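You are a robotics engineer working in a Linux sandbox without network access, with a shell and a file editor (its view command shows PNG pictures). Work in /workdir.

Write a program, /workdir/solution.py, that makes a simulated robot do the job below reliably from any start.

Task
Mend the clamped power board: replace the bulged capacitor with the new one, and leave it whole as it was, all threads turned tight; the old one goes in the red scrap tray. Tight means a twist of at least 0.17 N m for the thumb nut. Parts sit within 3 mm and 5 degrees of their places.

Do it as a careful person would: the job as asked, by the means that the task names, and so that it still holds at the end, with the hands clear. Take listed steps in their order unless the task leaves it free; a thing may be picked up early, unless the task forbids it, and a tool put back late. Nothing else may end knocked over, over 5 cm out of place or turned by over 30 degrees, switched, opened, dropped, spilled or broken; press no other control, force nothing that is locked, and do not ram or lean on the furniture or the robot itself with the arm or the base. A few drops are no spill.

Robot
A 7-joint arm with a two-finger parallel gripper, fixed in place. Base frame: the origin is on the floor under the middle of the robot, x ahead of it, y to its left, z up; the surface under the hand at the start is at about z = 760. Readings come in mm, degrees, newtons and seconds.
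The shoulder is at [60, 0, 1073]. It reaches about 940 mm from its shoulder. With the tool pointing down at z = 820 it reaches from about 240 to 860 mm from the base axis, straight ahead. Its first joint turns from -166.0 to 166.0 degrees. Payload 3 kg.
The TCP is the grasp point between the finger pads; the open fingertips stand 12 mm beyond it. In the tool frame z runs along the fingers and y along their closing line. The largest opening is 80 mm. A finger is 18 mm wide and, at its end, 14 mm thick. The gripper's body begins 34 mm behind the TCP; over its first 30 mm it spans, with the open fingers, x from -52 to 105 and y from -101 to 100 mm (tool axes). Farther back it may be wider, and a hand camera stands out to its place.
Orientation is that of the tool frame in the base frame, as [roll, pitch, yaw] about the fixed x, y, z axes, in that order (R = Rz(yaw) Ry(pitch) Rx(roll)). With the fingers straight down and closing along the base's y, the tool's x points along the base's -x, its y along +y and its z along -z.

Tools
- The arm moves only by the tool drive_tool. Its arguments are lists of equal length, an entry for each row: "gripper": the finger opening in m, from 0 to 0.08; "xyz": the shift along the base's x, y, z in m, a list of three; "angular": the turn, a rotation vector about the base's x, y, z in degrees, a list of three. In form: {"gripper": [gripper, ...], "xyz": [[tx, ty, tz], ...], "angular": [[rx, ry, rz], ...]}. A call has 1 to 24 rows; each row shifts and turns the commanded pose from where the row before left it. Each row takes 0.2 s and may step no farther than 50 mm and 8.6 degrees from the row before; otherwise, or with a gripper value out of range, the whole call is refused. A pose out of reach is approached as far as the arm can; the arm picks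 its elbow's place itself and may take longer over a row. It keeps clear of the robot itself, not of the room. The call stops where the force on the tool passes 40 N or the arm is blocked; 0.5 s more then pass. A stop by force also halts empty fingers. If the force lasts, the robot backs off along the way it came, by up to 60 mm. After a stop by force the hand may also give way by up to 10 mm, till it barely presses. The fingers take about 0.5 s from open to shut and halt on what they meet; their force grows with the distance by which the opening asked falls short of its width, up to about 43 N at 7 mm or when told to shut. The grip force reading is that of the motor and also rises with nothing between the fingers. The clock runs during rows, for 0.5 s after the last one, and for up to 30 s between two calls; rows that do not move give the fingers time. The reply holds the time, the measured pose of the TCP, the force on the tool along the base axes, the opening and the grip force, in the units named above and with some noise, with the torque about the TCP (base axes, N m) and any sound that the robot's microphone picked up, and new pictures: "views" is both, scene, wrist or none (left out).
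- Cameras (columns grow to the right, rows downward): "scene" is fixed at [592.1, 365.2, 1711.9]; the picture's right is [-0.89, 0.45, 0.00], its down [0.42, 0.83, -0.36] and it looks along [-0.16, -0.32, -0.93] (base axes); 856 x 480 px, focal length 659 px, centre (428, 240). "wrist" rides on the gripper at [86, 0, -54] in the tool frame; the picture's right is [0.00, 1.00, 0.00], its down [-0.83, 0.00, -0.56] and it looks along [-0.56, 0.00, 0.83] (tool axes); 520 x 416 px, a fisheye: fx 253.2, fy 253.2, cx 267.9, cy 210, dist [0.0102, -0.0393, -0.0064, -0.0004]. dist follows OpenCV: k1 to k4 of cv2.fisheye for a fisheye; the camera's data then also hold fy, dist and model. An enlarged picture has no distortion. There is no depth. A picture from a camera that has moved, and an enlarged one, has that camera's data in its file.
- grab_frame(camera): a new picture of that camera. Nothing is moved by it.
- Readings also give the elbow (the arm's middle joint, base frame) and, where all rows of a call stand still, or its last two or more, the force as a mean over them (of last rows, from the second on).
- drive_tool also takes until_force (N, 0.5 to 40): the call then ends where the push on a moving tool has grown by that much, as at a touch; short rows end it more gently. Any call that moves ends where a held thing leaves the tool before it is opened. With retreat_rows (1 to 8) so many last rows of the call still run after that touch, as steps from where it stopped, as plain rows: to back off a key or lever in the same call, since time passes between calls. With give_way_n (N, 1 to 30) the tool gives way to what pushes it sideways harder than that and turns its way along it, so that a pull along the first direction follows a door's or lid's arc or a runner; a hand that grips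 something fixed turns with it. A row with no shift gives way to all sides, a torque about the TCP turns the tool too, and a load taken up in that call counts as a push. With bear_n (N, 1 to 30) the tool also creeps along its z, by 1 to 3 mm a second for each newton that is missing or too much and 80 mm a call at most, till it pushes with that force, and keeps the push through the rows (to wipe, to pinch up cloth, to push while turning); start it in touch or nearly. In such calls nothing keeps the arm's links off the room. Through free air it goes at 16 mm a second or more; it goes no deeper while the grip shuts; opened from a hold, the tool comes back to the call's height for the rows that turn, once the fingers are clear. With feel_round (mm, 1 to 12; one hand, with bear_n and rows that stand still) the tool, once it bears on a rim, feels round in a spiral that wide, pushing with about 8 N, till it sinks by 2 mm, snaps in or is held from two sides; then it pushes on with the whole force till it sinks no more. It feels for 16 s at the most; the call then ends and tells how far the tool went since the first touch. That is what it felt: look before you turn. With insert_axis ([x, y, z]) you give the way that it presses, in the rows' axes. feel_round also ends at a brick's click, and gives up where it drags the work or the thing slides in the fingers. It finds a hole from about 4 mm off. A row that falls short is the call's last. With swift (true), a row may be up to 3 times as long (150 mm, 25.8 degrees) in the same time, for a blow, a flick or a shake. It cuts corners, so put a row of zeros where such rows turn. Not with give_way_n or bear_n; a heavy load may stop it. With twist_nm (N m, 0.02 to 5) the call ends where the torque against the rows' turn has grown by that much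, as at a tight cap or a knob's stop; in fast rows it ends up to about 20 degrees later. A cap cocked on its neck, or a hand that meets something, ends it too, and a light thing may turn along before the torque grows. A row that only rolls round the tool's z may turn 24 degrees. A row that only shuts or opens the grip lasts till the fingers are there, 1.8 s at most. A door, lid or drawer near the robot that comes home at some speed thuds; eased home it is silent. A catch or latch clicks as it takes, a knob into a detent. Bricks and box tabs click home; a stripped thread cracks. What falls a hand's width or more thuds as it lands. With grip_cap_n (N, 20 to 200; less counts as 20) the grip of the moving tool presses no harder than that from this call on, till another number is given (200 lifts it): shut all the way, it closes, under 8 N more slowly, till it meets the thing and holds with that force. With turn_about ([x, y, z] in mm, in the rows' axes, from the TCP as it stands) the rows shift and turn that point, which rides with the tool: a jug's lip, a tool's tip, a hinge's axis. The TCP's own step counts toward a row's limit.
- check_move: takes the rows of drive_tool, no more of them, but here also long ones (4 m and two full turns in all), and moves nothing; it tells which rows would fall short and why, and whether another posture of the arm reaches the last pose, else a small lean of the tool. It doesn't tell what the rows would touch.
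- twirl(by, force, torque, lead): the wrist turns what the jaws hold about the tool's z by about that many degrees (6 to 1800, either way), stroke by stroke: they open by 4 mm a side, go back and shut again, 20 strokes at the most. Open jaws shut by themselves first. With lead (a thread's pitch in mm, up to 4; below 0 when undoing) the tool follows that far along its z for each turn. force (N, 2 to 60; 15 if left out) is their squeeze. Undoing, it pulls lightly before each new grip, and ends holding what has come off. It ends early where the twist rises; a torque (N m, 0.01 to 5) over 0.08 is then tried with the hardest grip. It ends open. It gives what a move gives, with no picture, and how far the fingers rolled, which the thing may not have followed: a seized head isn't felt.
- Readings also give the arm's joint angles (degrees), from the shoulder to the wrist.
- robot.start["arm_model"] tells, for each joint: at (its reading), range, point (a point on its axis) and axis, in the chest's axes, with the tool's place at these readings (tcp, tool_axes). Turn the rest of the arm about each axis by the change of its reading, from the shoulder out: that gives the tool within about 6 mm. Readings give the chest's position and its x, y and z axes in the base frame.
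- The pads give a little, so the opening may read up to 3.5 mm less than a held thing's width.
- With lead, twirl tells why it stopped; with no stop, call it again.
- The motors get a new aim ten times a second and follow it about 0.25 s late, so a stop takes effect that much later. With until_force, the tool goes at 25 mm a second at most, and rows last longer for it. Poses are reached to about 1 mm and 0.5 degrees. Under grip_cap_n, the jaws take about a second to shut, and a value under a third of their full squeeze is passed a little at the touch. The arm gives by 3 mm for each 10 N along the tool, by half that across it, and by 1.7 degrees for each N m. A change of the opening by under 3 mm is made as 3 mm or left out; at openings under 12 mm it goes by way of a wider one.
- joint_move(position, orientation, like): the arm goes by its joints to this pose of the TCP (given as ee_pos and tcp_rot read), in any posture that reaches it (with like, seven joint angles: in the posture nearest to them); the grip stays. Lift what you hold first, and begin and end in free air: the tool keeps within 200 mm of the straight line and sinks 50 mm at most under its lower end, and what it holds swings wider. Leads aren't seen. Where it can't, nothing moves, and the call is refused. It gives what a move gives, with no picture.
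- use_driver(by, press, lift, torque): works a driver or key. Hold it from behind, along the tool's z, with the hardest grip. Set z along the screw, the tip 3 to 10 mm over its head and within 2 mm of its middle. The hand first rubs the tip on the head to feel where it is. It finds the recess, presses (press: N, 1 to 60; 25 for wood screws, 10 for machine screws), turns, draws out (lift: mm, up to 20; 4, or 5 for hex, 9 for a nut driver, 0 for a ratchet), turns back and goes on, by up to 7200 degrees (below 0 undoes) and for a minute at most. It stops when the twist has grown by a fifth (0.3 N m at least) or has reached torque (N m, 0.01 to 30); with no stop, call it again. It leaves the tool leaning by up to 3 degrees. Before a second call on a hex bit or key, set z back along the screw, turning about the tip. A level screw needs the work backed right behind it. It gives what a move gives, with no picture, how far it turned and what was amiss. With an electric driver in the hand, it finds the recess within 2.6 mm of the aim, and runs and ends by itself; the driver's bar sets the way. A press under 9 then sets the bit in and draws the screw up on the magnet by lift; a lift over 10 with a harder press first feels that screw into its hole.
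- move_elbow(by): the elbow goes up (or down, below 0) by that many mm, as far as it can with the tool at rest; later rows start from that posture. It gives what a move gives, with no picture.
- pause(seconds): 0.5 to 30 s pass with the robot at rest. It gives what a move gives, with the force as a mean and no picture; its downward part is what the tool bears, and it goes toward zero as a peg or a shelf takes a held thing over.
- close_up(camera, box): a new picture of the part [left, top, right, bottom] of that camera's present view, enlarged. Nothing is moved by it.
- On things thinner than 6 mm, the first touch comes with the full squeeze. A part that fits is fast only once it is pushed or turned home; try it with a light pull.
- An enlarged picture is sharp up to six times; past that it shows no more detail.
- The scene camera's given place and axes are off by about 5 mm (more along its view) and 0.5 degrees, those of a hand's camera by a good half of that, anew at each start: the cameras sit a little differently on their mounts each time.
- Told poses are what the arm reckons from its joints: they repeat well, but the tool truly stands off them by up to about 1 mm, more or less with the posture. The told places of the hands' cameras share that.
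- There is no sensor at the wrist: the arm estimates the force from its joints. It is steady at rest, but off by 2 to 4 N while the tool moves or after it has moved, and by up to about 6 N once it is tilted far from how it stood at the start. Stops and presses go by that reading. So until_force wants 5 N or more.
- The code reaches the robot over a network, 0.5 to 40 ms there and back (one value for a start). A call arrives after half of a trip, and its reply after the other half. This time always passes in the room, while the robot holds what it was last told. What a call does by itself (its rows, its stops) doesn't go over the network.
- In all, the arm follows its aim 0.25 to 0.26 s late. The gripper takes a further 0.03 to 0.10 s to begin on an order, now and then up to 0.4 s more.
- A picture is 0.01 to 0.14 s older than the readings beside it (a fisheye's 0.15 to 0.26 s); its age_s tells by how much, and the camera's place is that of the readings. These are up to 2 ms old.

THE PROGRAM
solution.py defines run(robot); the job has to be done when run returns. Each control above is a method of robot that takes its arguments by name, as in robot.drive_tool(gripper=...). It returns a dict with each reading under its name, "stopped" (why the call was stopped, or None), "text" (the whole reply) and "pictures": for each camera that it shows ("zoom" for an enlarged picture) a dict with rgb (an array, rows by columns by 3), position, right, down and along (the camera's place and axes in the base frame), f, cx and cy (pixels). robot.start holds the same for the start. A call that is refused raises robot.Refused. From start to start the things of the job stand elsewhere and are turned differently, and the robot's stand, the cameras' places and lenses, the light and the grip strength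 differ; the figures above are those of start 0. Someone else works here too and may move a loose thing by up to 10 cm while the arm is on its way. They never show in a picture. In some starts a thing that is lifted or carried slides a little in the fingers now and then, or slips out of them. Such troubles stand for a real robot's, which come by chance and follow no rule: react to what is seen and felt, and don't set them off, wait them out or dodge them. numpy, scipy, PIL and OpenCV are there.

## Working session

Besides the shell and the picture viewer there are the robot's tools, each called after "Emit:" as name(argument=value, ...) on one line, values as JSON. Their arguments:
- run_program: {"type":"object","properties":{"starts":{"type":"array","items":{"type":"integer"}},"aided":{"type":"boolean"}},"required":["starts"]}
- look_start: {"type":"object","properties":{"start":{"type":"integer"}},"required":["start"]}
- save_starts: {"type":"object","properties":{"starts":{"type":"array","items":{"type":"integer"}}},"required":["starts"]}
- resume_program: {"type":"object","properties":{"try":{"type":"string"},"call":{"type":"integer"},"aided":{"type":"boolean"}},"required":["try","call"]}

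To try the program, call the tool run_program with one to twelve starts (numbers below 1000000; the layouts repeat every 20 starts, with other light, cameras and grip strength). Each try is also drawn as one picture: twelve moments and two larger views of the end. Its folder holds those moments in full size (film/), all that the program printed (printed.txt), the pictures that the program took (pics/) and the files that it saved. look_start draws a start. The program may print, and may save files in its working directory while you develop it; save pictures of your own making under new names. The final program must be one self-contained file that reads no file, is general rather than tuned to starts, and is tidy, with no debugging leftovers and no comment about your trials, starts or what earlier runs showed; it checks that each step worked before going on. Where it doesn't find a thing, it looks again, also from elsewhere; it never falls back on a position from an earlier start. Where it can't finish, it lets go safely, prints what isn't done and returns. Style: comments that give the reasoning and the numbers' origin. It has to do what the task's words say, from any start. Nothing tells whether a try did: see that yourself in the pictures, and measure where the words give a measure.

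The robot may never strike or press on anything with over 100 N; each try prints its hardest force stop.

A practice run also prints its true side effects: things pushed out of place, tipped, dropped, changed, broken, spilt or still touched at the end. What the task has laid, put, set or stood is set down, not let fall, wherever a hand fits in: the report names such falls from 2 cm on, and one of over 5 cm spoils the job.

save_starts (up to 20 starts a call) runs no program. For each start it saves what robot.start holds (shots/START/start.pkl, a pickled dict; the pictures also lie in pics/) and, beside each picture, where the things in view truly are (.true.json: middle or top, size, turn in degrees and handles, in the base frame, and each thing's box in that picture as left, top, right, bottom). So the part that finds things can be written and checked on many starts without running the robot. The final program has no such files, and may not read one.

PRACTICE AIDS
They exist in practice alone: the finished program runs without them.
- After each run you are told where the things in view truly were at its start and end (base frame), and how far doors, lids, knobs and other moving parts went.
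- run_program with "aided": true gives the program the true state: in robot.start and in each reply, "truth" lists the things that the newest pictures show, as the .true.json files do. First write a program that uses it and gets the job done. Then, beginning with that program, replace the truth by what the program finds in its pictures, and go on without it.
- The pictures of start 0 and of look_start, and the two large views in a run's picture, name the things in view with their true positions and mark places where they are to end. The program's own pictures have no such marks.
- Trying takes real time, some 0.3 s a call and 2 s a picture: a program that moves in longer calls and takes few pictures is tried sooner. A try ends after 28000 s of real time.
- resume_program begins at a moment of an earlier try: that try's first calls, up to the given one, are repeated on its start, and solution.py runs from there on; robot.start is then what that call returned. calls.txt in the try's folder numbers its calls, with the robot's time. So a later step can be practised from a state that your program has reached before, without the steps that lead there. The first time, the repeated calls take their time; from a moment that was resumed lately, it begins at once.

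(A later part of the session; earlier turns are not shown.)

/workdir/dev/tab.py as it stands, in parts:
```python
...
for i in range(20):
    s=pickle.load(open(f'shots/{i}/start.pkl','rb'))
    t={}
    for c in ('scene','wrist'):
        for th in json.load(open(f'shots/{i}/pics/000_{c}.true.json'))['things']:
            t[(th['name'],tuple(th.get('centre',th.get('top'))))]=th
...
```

```bash
cd /workdir; cat > dev/lib0.py <<'E'
import numpy as np, cv2, pickle
from scipy.spatial.transform import Rotation as Rot

def tool_R(psi, tilt=0.0):
    """Fingers down; psi = heading of tool x in base."""
    return Rot.from_euler('z',psi,degrees=True).as_matrix() @ Rot.from_euler('y',tilt,degrees=True).as_matrix() @ np.diag([1.,-1.,-1.])

class Arm:
    def __init__(s, robot):
        s.r=robot; s.last=robot.start; s.grip=robot.start['width']/1000; s.n=0
        s.grip=min(0.08,s.grip)
    @property
    def p(s): return np.array(s.last['ee_pos'],float)
    @property
    def R(s): return Rot.from_euler('xyz',s.last['tcp_rot'],degrees=True).as_matrix()
    def note(s,r,tag=''):
        if 'ee_pos' in r: s.last=r
        print(tag,'t',r.get('time'),r.get('ee_pos'),r.get('tcp_rot'),'F',r.get('wrist_force'),'T',r.get('torque'),'w',r.get('width'),r.get('gripper_force'),'q7',r.get('joint angles',[0])[-1],'|',r.get('stopped'))
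        ex=[l for l in r['text'].split('\n') if l.split(':')[0] not in ('time','ee_pos','tcp_rot','wrist_force','torque','width','gripper_force','joint angles','elbow','chest position','chest axes')]
        if ex: print('    >>',ex)
        return r
    def go(s,p=None,R=None,grip=None,step=40,astep=8,rows=1,hold=0,**kw):
        p=s.p if p is None else np.array(p,float)
        R=s.R if R is None else R
        if grip is not None: s.grip=grip/1000
        d=p-s.p; rv=Rot.from_matrix(R@s.R.T).as_rotvec(degrees=True)
        n=max(rows,int(np.ceil(max(np.linalg.norm(d)/step,np.linalg.norm(rv)/astep))))
        L=[(d/n/1000,rv/n)]*n+[(np.zeros(3),np.zeros(3))]*hold
        while L:
            c,L=L[:24],L[24:]
            r=s.r.drive_tool(gripper=[s.grip]*len(c),xyz=[list(map(float,a)) for a,b in c],angular=[list(map(float,b)) for a,b in c],views='none',**kw)
            s.note(r,'go')
            if r['stopped']: break
        return r
    def shot(s,name,cam='wrist',box=None):
        r=s.r.grab_frame(camera=cam) if box is None else s.r.close_up(camera=cam,box=[int(b) for b in box])
        pic=list(r['pictures'].values())[0]
        cv2.imwrite(name+'.png',pic['rgb'][:,:,::-1])
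        pickle.dump(dict(pic=pic,p=s.p,R=s.R),open(name+'.pkl','wb'))
        return pic
    def zoom(s,name,P,half=40,cam='wrist',ref=None):
        ref=ref or s.shot(name+'_full',cam)
        u=project(ref,P)
        return s.shot(name,cam,[u[0]-half*1.25,u[1]-half,u[0]+half*1.25,u[1]+half])

def project(pic,P):
    d=np.asarray(P,float)-pic['position']
    x,y,z=d@pic['right'],d@pic['down'],d@pic['along']
    if pic.get('model')=='fisheye':
        r=np.hypot(x,y); t=np.arctan2(r,z); k=pic['dist']
        td=t*(1+k[0]*t**2+k[1]*t**4+k[2]*t**6+k[3]*t**8)
        sc=td/np.maximum(r,1e-9)
        return np.stack([pic['cx']+pic['f']*x*sc,pic['cy']+pic.get('fy',pic['f'])*y*sc],-1)
    return np.stack([pic['cx']+pic['f']*x/z,pic['cy']+pic['f']*y/z],-1)
E
cat > dev/e1.py <<'E'
def run(robot):
    a=Arm(robot)
    T=robot.start['truth']; print(T)
    T=T['things'] if isinstance(T,dict) else T
    g=lambda n:[t for t in T if t['name']==n]
    bar=g('hold-down bar')[0]; c=np.array(bar['centre']); th=bar['yaw']
    B=Rot.from_euler('z',th,degrees=True).as_matrix()
    W=lambda x,y,z: np.array([c[0],c[1],0])+B@[x,y,z]
    ref=a.shot('s_full','scene'); a.zoom('s_board',W(0,30,800),70,'scene',ref)
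    new=np.array(g('new capacitor')[0]['centre'])
    a.zoom('s_new',new,35,'scene',ref)
    a.go(W(0,0,960),tool_R(th-90))
    a.go(W(0,0,880),tool_R(th-90),hold=2)
    ref=a.shot('a_full'); a.zoom('a_mid',W(0,0,805),45,ref=ref); a.zoom('a_all',W(0,0,805),130,ref=ref)
    a.go(W(94,0,885),tool_R(th-90),hold=2)
    a.zoom('b_nut',W(94,0,830),55)
    a.go(W(-94,0,885),tool_R(th-90),hold=2)
    a.zoom('c_nut',W(-94,0,830),55)
    a.go(W(0,0,890),tool_R(th),hold=2)
    a.go(W(0,0,890),tool_R(th+90),hold=2)
    ref=a.shot('d_full'); a.zoom('d_mid',W(0,0,805),45,ref=ref); a.zoom('d_all',W(0,0,805),130,ref=ref)
    a.go([new[0],new[1],890],tool_R(th+90),hold=2)
    a.go([new[0],new[1],840],tool_R(th+90),hold=2)
    a.zoom('e_new',new,45)
    a.go([new[0],new[1],840],tool_R(th),hold=2)
    a.zoom('f_new',new,45)
    a.go([new[0],new[1],840],tool_R(th-90),hold=2)
    a.zoom('g_new',new,45)
E
cat dev/lib0.py dev/e1.py > solution.py
```

```text
(no output)
```

Emit:
run_program(starts=[0], aided=true)

```text
start 0: the program ran to its end; ended at 25 s after 29 calls; force stops 0; side effects: none; picture: runs/002_start0/film.png
truly, at the start (base frame, mm): hold-down bar middle [552.0, 99.0, 830.0], turned -45.0 degrees; new capacitor middle [749.0, 28.0, 785.0], turned -72.0 degrees; thumb nut middle [485.0, 165.0, 841.0], turned -45.0 degrees; thumb nut middle [618.0, 33.0, 841.0], turned -45.0 degrees; bulged capacitor middle [552.0, 99.0, 806.0], turned -45.0 degrees; scrap top [407.0, 272.0, 764.0], turned -45.0 degrees; red scrap tray middle [407.0, 272.0, 775.0], turned -45.0 degrees; small parts cabinet middle [647.0, 350.0, 884.0], turned 135.0 degrees
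truly, at the end (base frame, mm): hold-down bar middle [552.0, 99.0, 830.0], turned -45.0 degrees; new capacitor middle [749.0, 28.0, 785.0], turned -72.0 degrees; thumb nut middle [485.0, 165.0, 841.0], turned -45.0 degrees; thumb nut middle [618.0, 33.0, 841.0], turned -45.0 degrees; bulged capacitor middle [552.0, 99.0, 806.0], turned -45.0 degrees; scrap top [407.0, 272.0, 764.0], turned -45.0 degrees; capacitor holder middle [749.0, 28.0, 768.0], turned -72.0 degrees; small parts cabinet middle [647.0, 350.0, 884.0], turned 135.0 degrees; steel screw dish middle [962.0, 382.0, 772.0], turned 135.0 degrees; red scrap tray middle [407.0, 272.0, 775.0], turned -45.0 degrees
 scrap tray', 'centre': [407.0, 272.0, 775.0], 'size': [110.0, 140.0, 30.0], 'yaw': -45.0, 'tilt': 0, 'foot_top_z': [760.0, 790.0]}, {'name': 'small parts cabinet', 'centre': [647.0, 350.0, 884.0], 'size': [340.0, 150.0, 248.0], 'yaw': 135.0, 'tilt': 0, 'foot_top_z': [760.0, 1008.0]}]
go t 2.1 [551.6, 98.1, 959.6] [179.7, 0.0, -134.8] F [2.7, 1.5, -0.6] T [-0.24, 0.32, 0.14] w 79.9 0.1 q7 -34.5 | None
    >> ["joints allow a turn about the tool's z of: [150.0, -170.0]"]
go t 3.5 [552.4, 99.5, 880.7] [-179.7, 0.1, -135.4] F [1.9, -1.1, -0.4] T [0.08, 0.13, 0.21] w 79.9 0.0 q7 -35.5 | None
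    >> ['mean force: [2.06, -0.73, -0.62]', "joints allow a turn about the tool's z of: [160.0, -180.0]"]
go t 5.3 [618.3, 32.5, 884.8] [179.9, -0.1, -134.7] F [2.1, -0.2, -0.2] T [-0.04, 0.11, 0.37] w 79.9 0.1 q7 -46.2 | None
    >> ['mean force: [2.15, -0.46, -0.32]', "joints allow a turn about the tool's z of: [200.0, -200.0]"]
go t 7.3 [485.5, 165.8, 884.8] [-179.8, 0.0, -135.3] F [2.0, -0.1, -1.6] T [0.05, 0.05, 0.08] w 79.9 0.1 q7 -23.7 | None
    >> ['mean force: [1.64, 0.44, -1.35]', "joints allow a turn about the tool's z of: [140.0, -180.0]"]
go t 10.8 [551.3, 98.5, 889.2] [179.8, -0.1, -45.0] F [0.7, -0.2, 0.3] T [0.03, 0.0, 0.06] w 79.9 0.1 q7 -123.8 | None
    >> ['mean force: [0.77, -0.08, 0.19]', "joints allow a turn about the tool's z of: [250.0, -90.0]"]
go t 14.3 [552.2, 98.6, 890.6] [-179.9, 0.1, 45.0] F [0.2, 1.8, -1.7] T [-0.08, -0.1, 0.09] w 79.9 0.1 q7 -208.5 | None
    >> ['mean force: [0.35, 1.62, -1.28]', "joints allow a turn about the tool's z of: [330.0, 0.0]"]
go t 16.7 [749.7, 27.6, 890.4] [-179.9, 0.1, 44.9] F [-0.1, 0.2, 0.9] T [-0.09, -0.11, 0.25] w 79.9 0.2 q7 -208.7 | None
    >> ['mean force: [0.84, -0.08, 0.96]', "joints allow a turn about the tool's z of: [360.0, -10.0]"]
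go t 18.0 [748.6, 28.1, 840.1] [179.7, 0.1, 45.4] F [-0.9, 0.2, -0.3] T [-0.1, -0.23, 0.15] w 79.9 0.1 q7 -207.5 | None
    >> ['mean force: [-0.27, 0.85, -0.59]', "joints allow a turn about the tool's z of: [360.0, -10.0]"]
go t 21.6 [748.8, 27.9, 840.3] [-179.7, -0.1, -45.0] F [0.2, 0.1, -1.0] T [0.11, 0.08, 0.2] w 79.9 0.1 q7 -125.6 | None
    >> ['mean force: [-0.03, 0.11, -0.96]', "joints allow a turn about the tool's z of: [280.0, -100.0]"]
go t 25.0 [748.5, 28.3, 840.3] [179.8, 0.1, -135.1] F [0.5, 0.6, -0.7] T [0.03, -0.14, 0.24] w 79.9 0.2 q7 -44.2 | None
    >> ['mean force: [0.44, 0.68, -0.04]', "joints allow a turn about the tool's z of: [190.0, -190.0]"]
```

```bash
cd /workdir; ls runs/002_start0 runs/002_start0/pics; cat runs/002_start0/calls.txt | cut -c1-200 | head -20; cat > dev/tile.py <<'E'
import sys, cv2, numpy as np
out=sys.argv[1]; cols=int(sys.argv[2]); w=int(sys.argv[3]); fs=sys.argv[4:]
ims=[]
for f in fs:
    im=cv2.imread(f); 
    s=w/im.shape[1]; im=cv2.resize(im,None,fx=s,fy=s,interpolation=cv2.INTER_AREA if s<1 else cv2.INTER_CUBIC)
    cv2.putText(im,'/'.join(f.split('/')[-2:])[-34:],(4,14),0,0.45,(0,255,255),1)
    ims.append(im)
h=max(i.shape[0] for i in ims)
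ims=[cv2.copyMakeBorder(i,0,h-i.shape[0],0,max(0,w-i.shape[1]),0)[:,:w] for i in ims]
while len(ims)%cols: ims.append(np.zeros_like(ims[0]))
cv2.imwrite(out,np.vstack([np.hstack(ims[j:j+cols]) for j in range(0,len(ims),cols)]))
E
cd runs/002_start0; python3 -c "
import cv2,glob
for f in sorted(glob.glob('*.png')): print(f,cv2.imread(f).shape)"; python3 ../../dev/tile.py ../../dev/t.png 2 760 a_all.png a_mid.png d_all.png d_mid.png b_nut.png c_nut.png
```

```text
runs/002_start0:
a_all.pkl
a_all.png
a_full.pkl
a_full.png
a_mid.pkl
a_mid.png
b_nut.pkl
b_nut.png
b_nut_full.pkl
b_nut_full.png
c_nut.pkl
c_nut.png
c_nut_full.pkl
c_nut_full.png
calls.txt
d_all.pkl
d_all.png
d_full.pkl
d_full.png
d_mid.pkl
d_mid.png
e_new.pkl
e_new.png
e_new_full.pkl
e_new_full.png
f_new.pkl
f_new.png
f_new_full.pkl
f_new_full.png
film
film.png
g_new.pkl
g_new.png
g_new_full.pkl
g_new_full.png
pics
printed.txt
s_board.pkl
s_board.png
s_full.pkl
s_full.png
s_new.pkl
s_new.png
solution.py

runs/002_start0/pics:
000_scene.json
000_scene.png
000_wrist.json
000_wrist.png
001_scene.json
001_scene.png
002_zoom.json
002_zoom.png
003_zoom.json
003_zoom.png
006_wrist.json
006_wrist.png
007_zoom.json
007_zoom.png
008_zoom.json
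008_zoom.png
011_wrist.json
011_wrist.png
012_zoom.json
012_zoom.png
014_wrist.json
014_wrist.png
015_zoom.json
015_zoom.png
019_wrist.json
019_wrist.png
020_zoom.json
020_zoom.png
021_zoom.json
021_zoom.png
025_wrist.json
025_wrist.png
026_zoom.json
026_zoom.png
028_wrist.json
028_wrist.png
029_zoom.json
029_zoom.png
032_wrist.json
032_wrist.png
033_zoom.json
033_zoom.png
1 0.1 s grab_frame
2 0.2 s close_up
3 0.3 s close_up
4 2.1 s drive_tool
5 3.5 s drive_tool
6 3.5 s grab_frame
7 3.6 s close_up
8 3.7 s close_up
9 5.3 s drive_tool
10 5.3 s grab_frame
11 5.4 s close_up
12 7.3 s drive_tool
13 7.4 s grab_frame
14 7.4 s close_up
15 10.8 s drive_tool
16 14.3 s drive_tool
17 14.4 s grab_frame
18 14.4 s close_up
19 14.5 s close_up
20 16.7 s drive_tool
a_all.png (520, 520, 3)
a_full.png (416, 520, 3)
a_mid.png (520, 520, 3)
b_nut.png (520, 520, 3)
b_nut_full.png (416, 520, 3)
c_nut.png (520, 520, 3)
c_nut_full.png (416, 520, 3)
d_all.png (520, 520, 3)
d_full.png (416, 520, 3)
d_mid.png (520, 520, 3)
e_new.png (520, 520, 3)
e_new_full.png (416, 520, 3)
f_new.png (520, 520, 3)
f_new_full.png (416, 520, 3)
film.png (1000, 1280, 3)
g_new.png (520, 520, 3)
g_new_full.png (416, 520, 3)
s_board.png (480, 856, 3)
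s_full.png (480, 856, 3)
s_new.png (480, 856, 3)
```

View /workdir/dev/t.png

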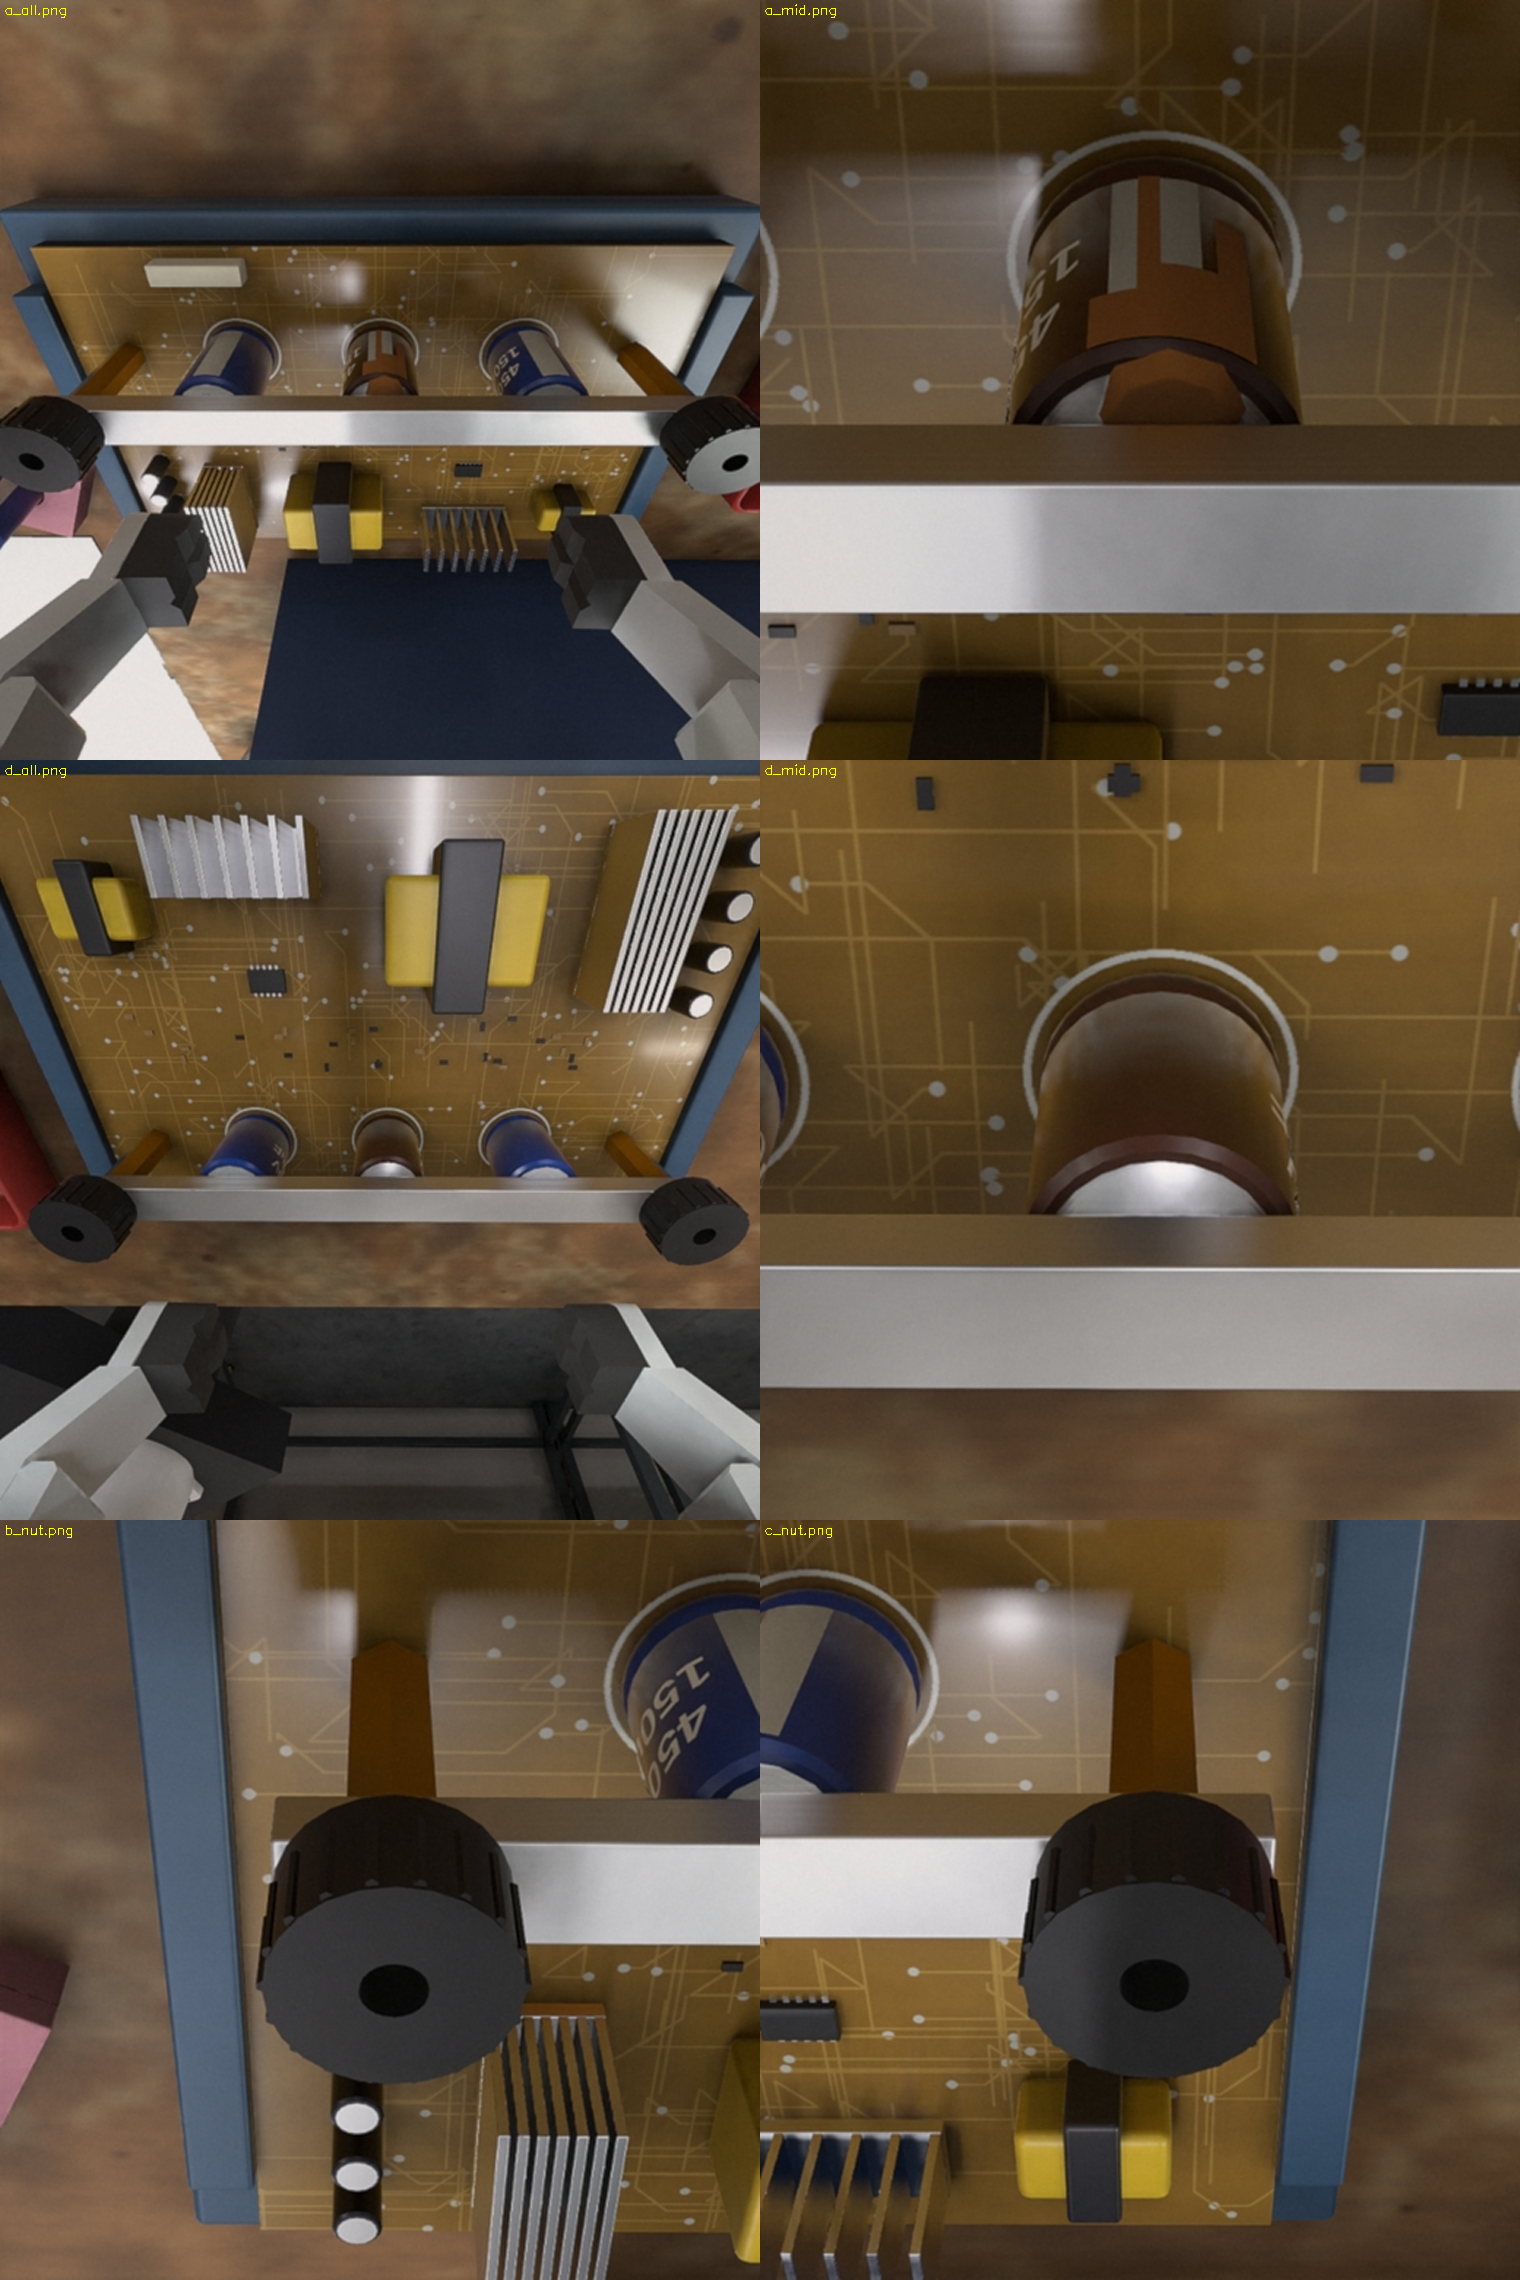

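```bash
cd /workdir/runs/002_start0; python3 ../../dev/tile.py ../../dev/t.png 3 520 e_new.png f_new.png g_new.png s_board.png s_new.png a_full.png; cat pics/007_zoom.json
```

```text
{"position": [490.3, 38.2, 935.1], "right": [-0.7023, 0.7119, -0.0075], "down": [0.5852, 0.5833, 0.5632], "along": [0.4053, 0.3912, -0.8262], "f": 1141.8, "cx": 254.6, "cy": 274.1, "age_s": 0.188}
```

View /workdir/dev/t.png

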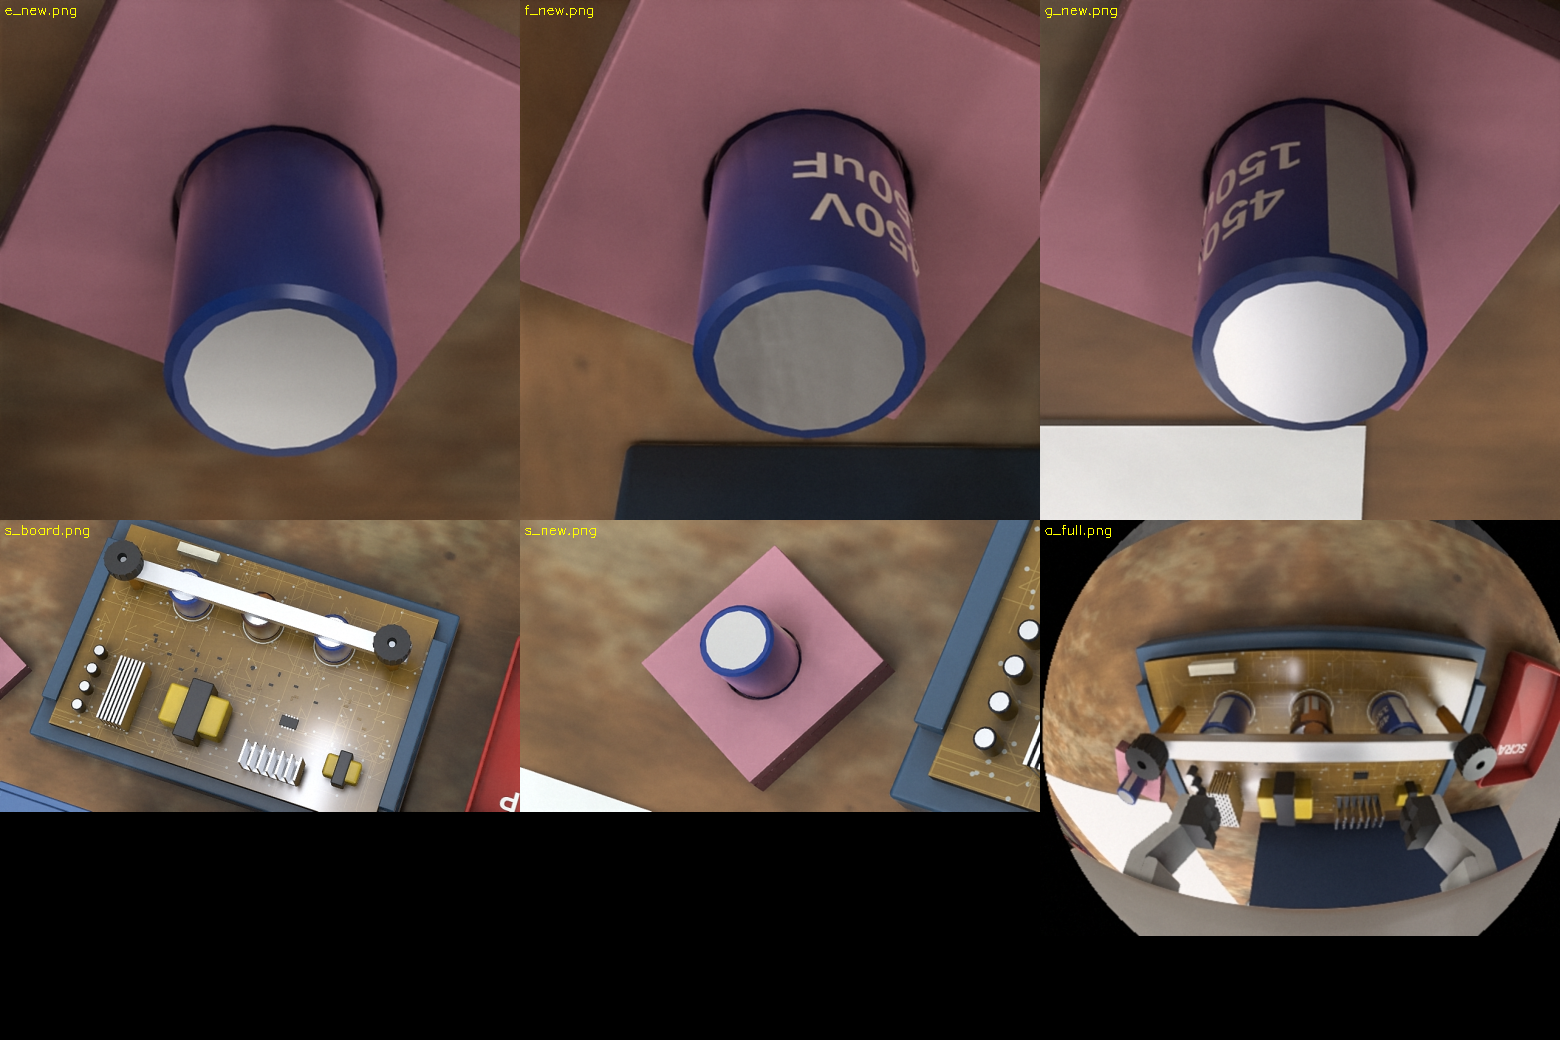

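```bash
cd /workdir; cat > dev/e2.py <<'E'
def run(robot):
    a=Arm(robot)
    T=robot.start['truth']
    g=lambda n:[t for t in T if t['name']==n]
    bar=g('hold-down bar')[0]; c=np.array(bar['centre']); th=bar['yaw']
    B=Rot.from_euler('z',th,degrees=True).as_matrix()
    W=lambda x,y,z: np.array([c[0],c[1],0])+B@[x,y,z]
    R=tool_R(th-90)
    a.go(W(94,0,960),R)
    a.go(W(94,0,880),R,grip=40,hold=2)
    print('target',W(94,0,880))
    for i in range(3): a.go(W(94,0,880),R,hold=1)
    a.go()
    a.go(a.p+[0.3,0,0]);a.go(a.p+[0.3,0,0]);a.go(a.p+[0,0.3,0]);a.go(a.p+[0,0,0.3])
    a.shot('fing',box=[130,220,400,400])
    a.go(W(94,0,848),R,hold=1)
    a.go(W(94,0,848),R,hold=1)
    a.shot('n0',box=[180,180,360,340])
    for k in range(4):
        r=a.note(robot.twirl(by=-720,force=25,torque=0.6,lead=-1.0),'twirl')
        print([t for t in r['truth'] if 'nut' in t['name']] if 'truth' in r else None)
        a.shot(f'n{k+1}',box=[180,180,360,340])
        if r['width']<26: break
E
cat dev/lib0.py dev/e2.py > solution.py
```

```text
(no output)
```

Emit:
run_program(starts=[0], aided=true)

```text
start 0: the program ran to its end; ended at 201 s after 22 calls; force stops 0; side effects: rc nut1 is still touched; picture: runs/003_start0/film.png
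truly, at the start (base frame, mm): hold-down bar middle [552.0, 99.0, 830.0], turned -45.0 degrees; new capacitor middle [749.0, 28.0, 785.0], turned -72.0 degrees; thumb nut middle [485.0, 165.0, 841.0], turned -45.0 degrees; thumb nut middle [618.0, 33.0, 841.0], turned -45.0 degrees; bulged capacitor middle [552.0, 99.0, 806.0], turned -45.0 degrees; scrap top [407.0, 272.0, 764.0], turned -45.0 degrees; red scrap tray middle [407.0, 272.0, 775.0], turned -45.0 degrees; small parts cabinet middle [647.0, 350.0, 884.0], turned 135.0 degrees
truly, at the end (base frame, mm): hold-down bar middle [552.0, 99.0, 830.0], turned -45.0 degrees; new capacitor middle [749.0, 28.0, 785.0], turned -72.0 degrees; thumb nut middle [485.0, 165.0, 841.0], turned -45.0 degrees; thumb nut middle [618.0, 32.0, 853.0], turned 133.0 degrees; bulged capacitor middle [552.0, 99.0, 806.0], turned -45.0 degrees; scrap top [407.0, 272.0, 764.0], turned -45.0 degrees; capacitor holder middle [749.0, 28.0, 768.0], turned -72.0 degrees; small parts cabinet middle [647.0, 350.0, 884.0], turned 135.0 degrees; red scrap tray middle [407.0, 272.0, 775.0], turned -45.0 degrees
4] T [-0.15, -0.24, 0.38] w 40.0 0.1 q7 -46.0 | None
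    >> ["joints allow a turn about the tool's z of: [200.0, -200.0]"]
go t 11.1 [617.7, 31.9, 847.5] [180.0, -0.2, -134.9] F [0.6, 0.2, -1.5] T [-0.01, 0.11, 0.42] w 40.0 0.1 q7 -47.0 | None
    >> ["joints allow a turn about the tool's z of: [200.0, -200.0]"]
go t 12.1 [618.7, 33.3, 848.2] [179.8, 0.3, -135.4] F [1.0, 0.1, -1.3] T [-0.14, -0.11, 0.3] w 40.0 0.0 q7 -47.0 | None
    >> ["joints allow a turn about the tool's z of: [200.0, -210.0]"]
twirl t 62.8 [617.7, 32.2, 851.3] [-179.6, 0.3, 45.3] F [0.5, -0.2, 0.1] T [0.03, 0.03, 0.14] w 36.4 0.1 q7 -200.5 | None
    >> ['mean force: [0.56, -0.19, 0.14]', 'fingers rolled: -720.0', 'strokes: 5']
[{'name': 'thumb nut', 'centre': [485.0, 165.0, 841.0], 'size': [24.0, 24.0, 14.0], 'yaw': -45.0, 'tilt': 0, 'foot_top_z': [834.0, 848.0]}, {'name': 'thumb nut', 'centre': [618.0, 33.0, 843.0], 'size': [24.0, 24.0, 14.0], 'yaw': -45.0, 'tilt': 0, 'foot_top_z': [836.0, 850.0]}]
twirl t 122.6 [617.6, 32.2, 854.0] [179.3, 0.3, 45.6] F [0.7, 0.5, 1.0] T [0.0, -0.07, 0.27] w 37.4 0.0 q7 -200.3 | None
    >> ['mean force: [0.61, 0.52, 1.0]', 'fingers rolled: -720.0', 'strokes: 5']
[{'name': 'thumb nut', 'centre': [485.0, 165.0, 841.0], 'size': [24.0, 24.0, 14.0], 'yaw': -45.0, 'tilt': 0, 'foot_top_z': [834.0, 848.0]}, {'name': 'thumb nut', 'centre': [618.0, 33.0, 845.0], 'size': [24.0, 24.0, 14.0], 'yaw': -45.0, 'tilt': 0, 'foot_top_z': [838.0, 852.0]}]
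twirl t 183.5 [617.9, 32.7, 856.6] [179.2, -0.3, 45.9] F [0.3, -0.7, -0.2] T [0.1, -0.16, 0.26] w 37.1 0.1 q7 -200.9 | None
    >> ['mean force: [0.29, -0.7, -0.2]', 'fingers rolled: -720.0', 'strokes: 5']
[{'name': 'thumb nut', 'centre': [485.0, 165.0, 841.0], 'size': [24.0, 24.0, 14.0], 'yaw': -45.0, 'tilt': 0, 'foot_top_z': [834.0, 848.0]}, {'name': 'thumb nut', 'centre': [618.0, 33.0, 847.0], 'size': [24.0, 24.0, 14.0], 'yaw': -47.0, 'tilt': 0, 'foot_top_z': [840.0, 854.0]}]
twirl t 200.7 [617.2, 32.0, 862.1] [179.2, -0.2, 45.9] F [-1.1, -0.2, 0.0] T [0.08, -0.19, 0.17] w 23.4 21.6 q7 -201.4 | it has come off its thread and is still held
    >> ['fingers rolled: -180.0', 'strokes: 2', 'stopped: it has come off its thread and is still held']
[{'name': 'thumb nut', 'centre': [485.0, 165.0, 841.0], 'size': [24.0, 24.0, 14.0], 'yaw': -45.0, 'tilt': 0, 'foot_top_z': [834.0, 848.0]}, {'name': 'thumb nut', 'centre': [618.0, 32.0, 853.0], 'size': [24.0, 24.0, 14.0], 'yaw': 133.0, 'tilt': 2, 'foot_top_z': [845.0, 860.0]}]
```

```bash
cd /workdir/runs/003_start0; grep -v '>>' printed.txt | head -16; python3 ../../dev/tile.py ../../dev/t.png 3 520 fing.png n0.png n1.png n2.png n3.png n4.png
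```

```text
go t 2.0 [618.7, 31.8, 960.3] [179.9, -0.3, -134.8] F [2.6, 1.7, -0.2] T [-0.18, 0.11, 0.2] w 79.9 0.1 q7 -44.0 | None
go t 3.5 [617.8, 32.8, 879.8] [-179.8, 0.2, -135.4] F [2.4, -1.0, -0.5] T [0.05, 0.03, 0.17] w 40.0 0.0 q7 -45.7 | None
target [618.46803743  32.53196257 880.        ]
go t 4.5 [618.9, 32.3, 880.0] [179.7, 0.0, -134.9] F [1.0, -0.7, 1.1] T [0.17, 0.02, 0.3] w 40.0 0.0 q7 -46.6 | None
go t 5.4 [618.6, 33.2, 880.1] [-179.8, 0.2, -134.9] F [2.3, 0.3, 0.7] T [0.13, 0.1, 0.3] w 40.0 0.1 q7 -46.2 | None
go t 6.4 [617.8, 32.2, 880.0] [180.0, -0.3, -134.9] F [1.5, 0.4, 0.5] T [-0.1, 0.13, 0.17] w 40.0 0.1 q7 -46.0 | None
go t 7.1 [618.0, 32.2, 880.1] [180.0, -0.2, -134.9] F [1.5, 0.5, 0.5] T [-0.1, 0.13, 0.17] w 40.0 0.0 q7 -46.0 | None
go t 7.9 [618.0, 32.2, 880.1] [180.0, -0.2, -134.9] F [1.6, 0.5, 0.5] T [-0.1, 0.13, 0.17] w 40.0 0.1 q7 -46.0 | None
go t 8.6 [619.1, 31.7, 880.0] [180.0, -0.2, -134.9] F [1.7, 0.3, 0.2] T [0.04, 0.01, 0.32] w 40.0 0.0 q7 -46.1 | None
go t 9.4 [619.5, 32.8, 880.2] [180.0, -0.2, -134.9] F [1.3, 0.1, 0.4] T [-0.13, -0.24, 0.37] w 40.0 0.1 q7 -46.0 | None
go t 10.1 [619.4, 32.8, 880.2] [180.0, -0.2, -134.9] F [1.3, 0.1, 0.4] T [-0.15, -0.24, 0.38] w 40.0 0.1 q7 -46.0 | None
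go t 11.1 [617.7, 31.9, 847.5] [180.0, -0.2, -134.9] F [0.6, 0.2, -1.5] T [-0.01, 0.11, 0.42] w 40.0 0.1 q7 -47.0 | None
go t 12.1 [618.7, 33.3, 848.2] [179.8, 0.3, -135.4] F [1.0, 0.1, -1.3] T [-0.14, -0.11, 0.3] w 40.0 0.0 q7 -47.0 | None
twirl t 62.8 [617.7, 32.2, 851.3] [-179.6, 0.3, 45.3] F [0.5, -0.2, 0.1] T [0.03, 0.03, 0.14] w 36.4 0.1 q7 -200.5 | None
[{'name': 'thumb nut', 'centre': [485.0, 165.0, 841.0], 'size': [24.0, 24.0, 14.0], 'yaw': -45.0, 'tilt': 0, 'foot_top_z': [834.0, 848.0]}, {'name': 'thumb nut', 'centre': [618.0, 33.0, 843.0], 'size': [24.0, 24.0, 14.0], 'yaw': -45.0, 'tilt': 0, 'foot_top_z': [836.0, 850.0]}]
twirl t 122.6 [617.6, 32.2, 854.0] [179.3, 0.3, 45.6] F [0.7, 0.5, 1.0] T [0.0, -0.07, 0.27] w 37.4 0.0 q7 -200.3 | None
```

View /workdir/dev/t.png

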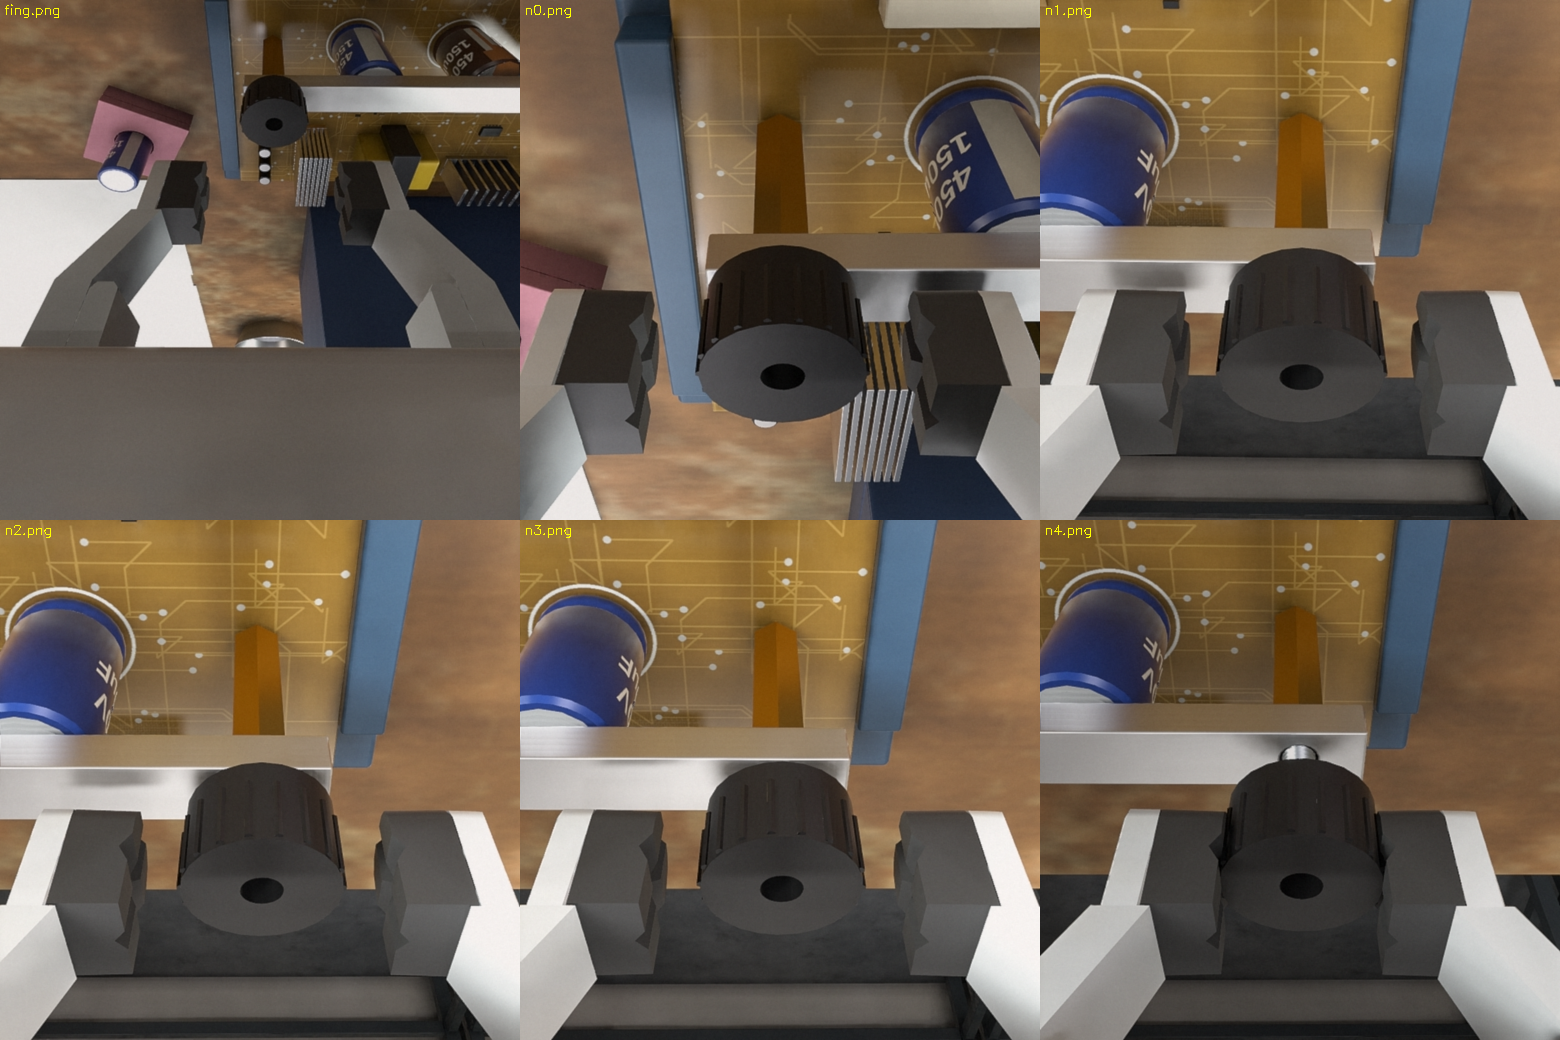

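```bash
cd /workdir; cat > dev/ortho.py <<'E'
import sys; sys.path.insert(0,'dev')
from lib0 import *
import json
def truth(i):
    t={}
    for c in ('scene','wrist'):
        for th in json.load(open(f'shots/{i}/pics/000_{c}.true.json'))['things']: t[(th['name'],tuple(th.get('centre',th.get('top'))))]=th
    return list(t.values())
if __name__=='__main__':
    out=[]
    for i in (3,13):
        s=pickle.load(open(f'shots/{i}/start.pkl','rb')); pic=s['pictures']['scene']
        bar=[t for t in truth(i) if t['name']=='hold-down bar'][0]
        B=Rot.from_euler('z',bar['yaw'],degrees=True).as_matrix(); c=np.array(bar['centre'])*[1,1,0]
        xs=np.arange(-350,500,0.6); ys=np.arange(250,-200,-0.6)
        X,Y=np.meshgrid(xs,ys); P=np.stack([X,Y,np.full_like(X,760)],-1)@B.T+c
        uv=project(pic,P).astype(np.float32)
        im=cv2.remap(pic['rgb'][:,:,::-1],uv[...,0],uv[...,1],cv2.INTER_CUBIC)
        for x in range(-300,500,50):
            u=int((x+350)/0.6); cv2.line(im,(u,0),(u,8),(0,255,0)); cv2.putText(im,str(x),(u-10,20),0,0.4,(0,255,0))
            for y in range(-150,250,50): cv2.drawMarker(im,(u,int((250-y)/0.6)),(0,255,0),0,7)
        for y in range(-150,250,50): cv2.putText(im,str(y),(2,int((250-y)/0.6)),0,0.4,(0,255,0))
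        out.append(im)
    cv2.imwrite('dev/t.png',np.vstack(out))
E
python3 dev/ortho.py
```

```text
(no output)
```

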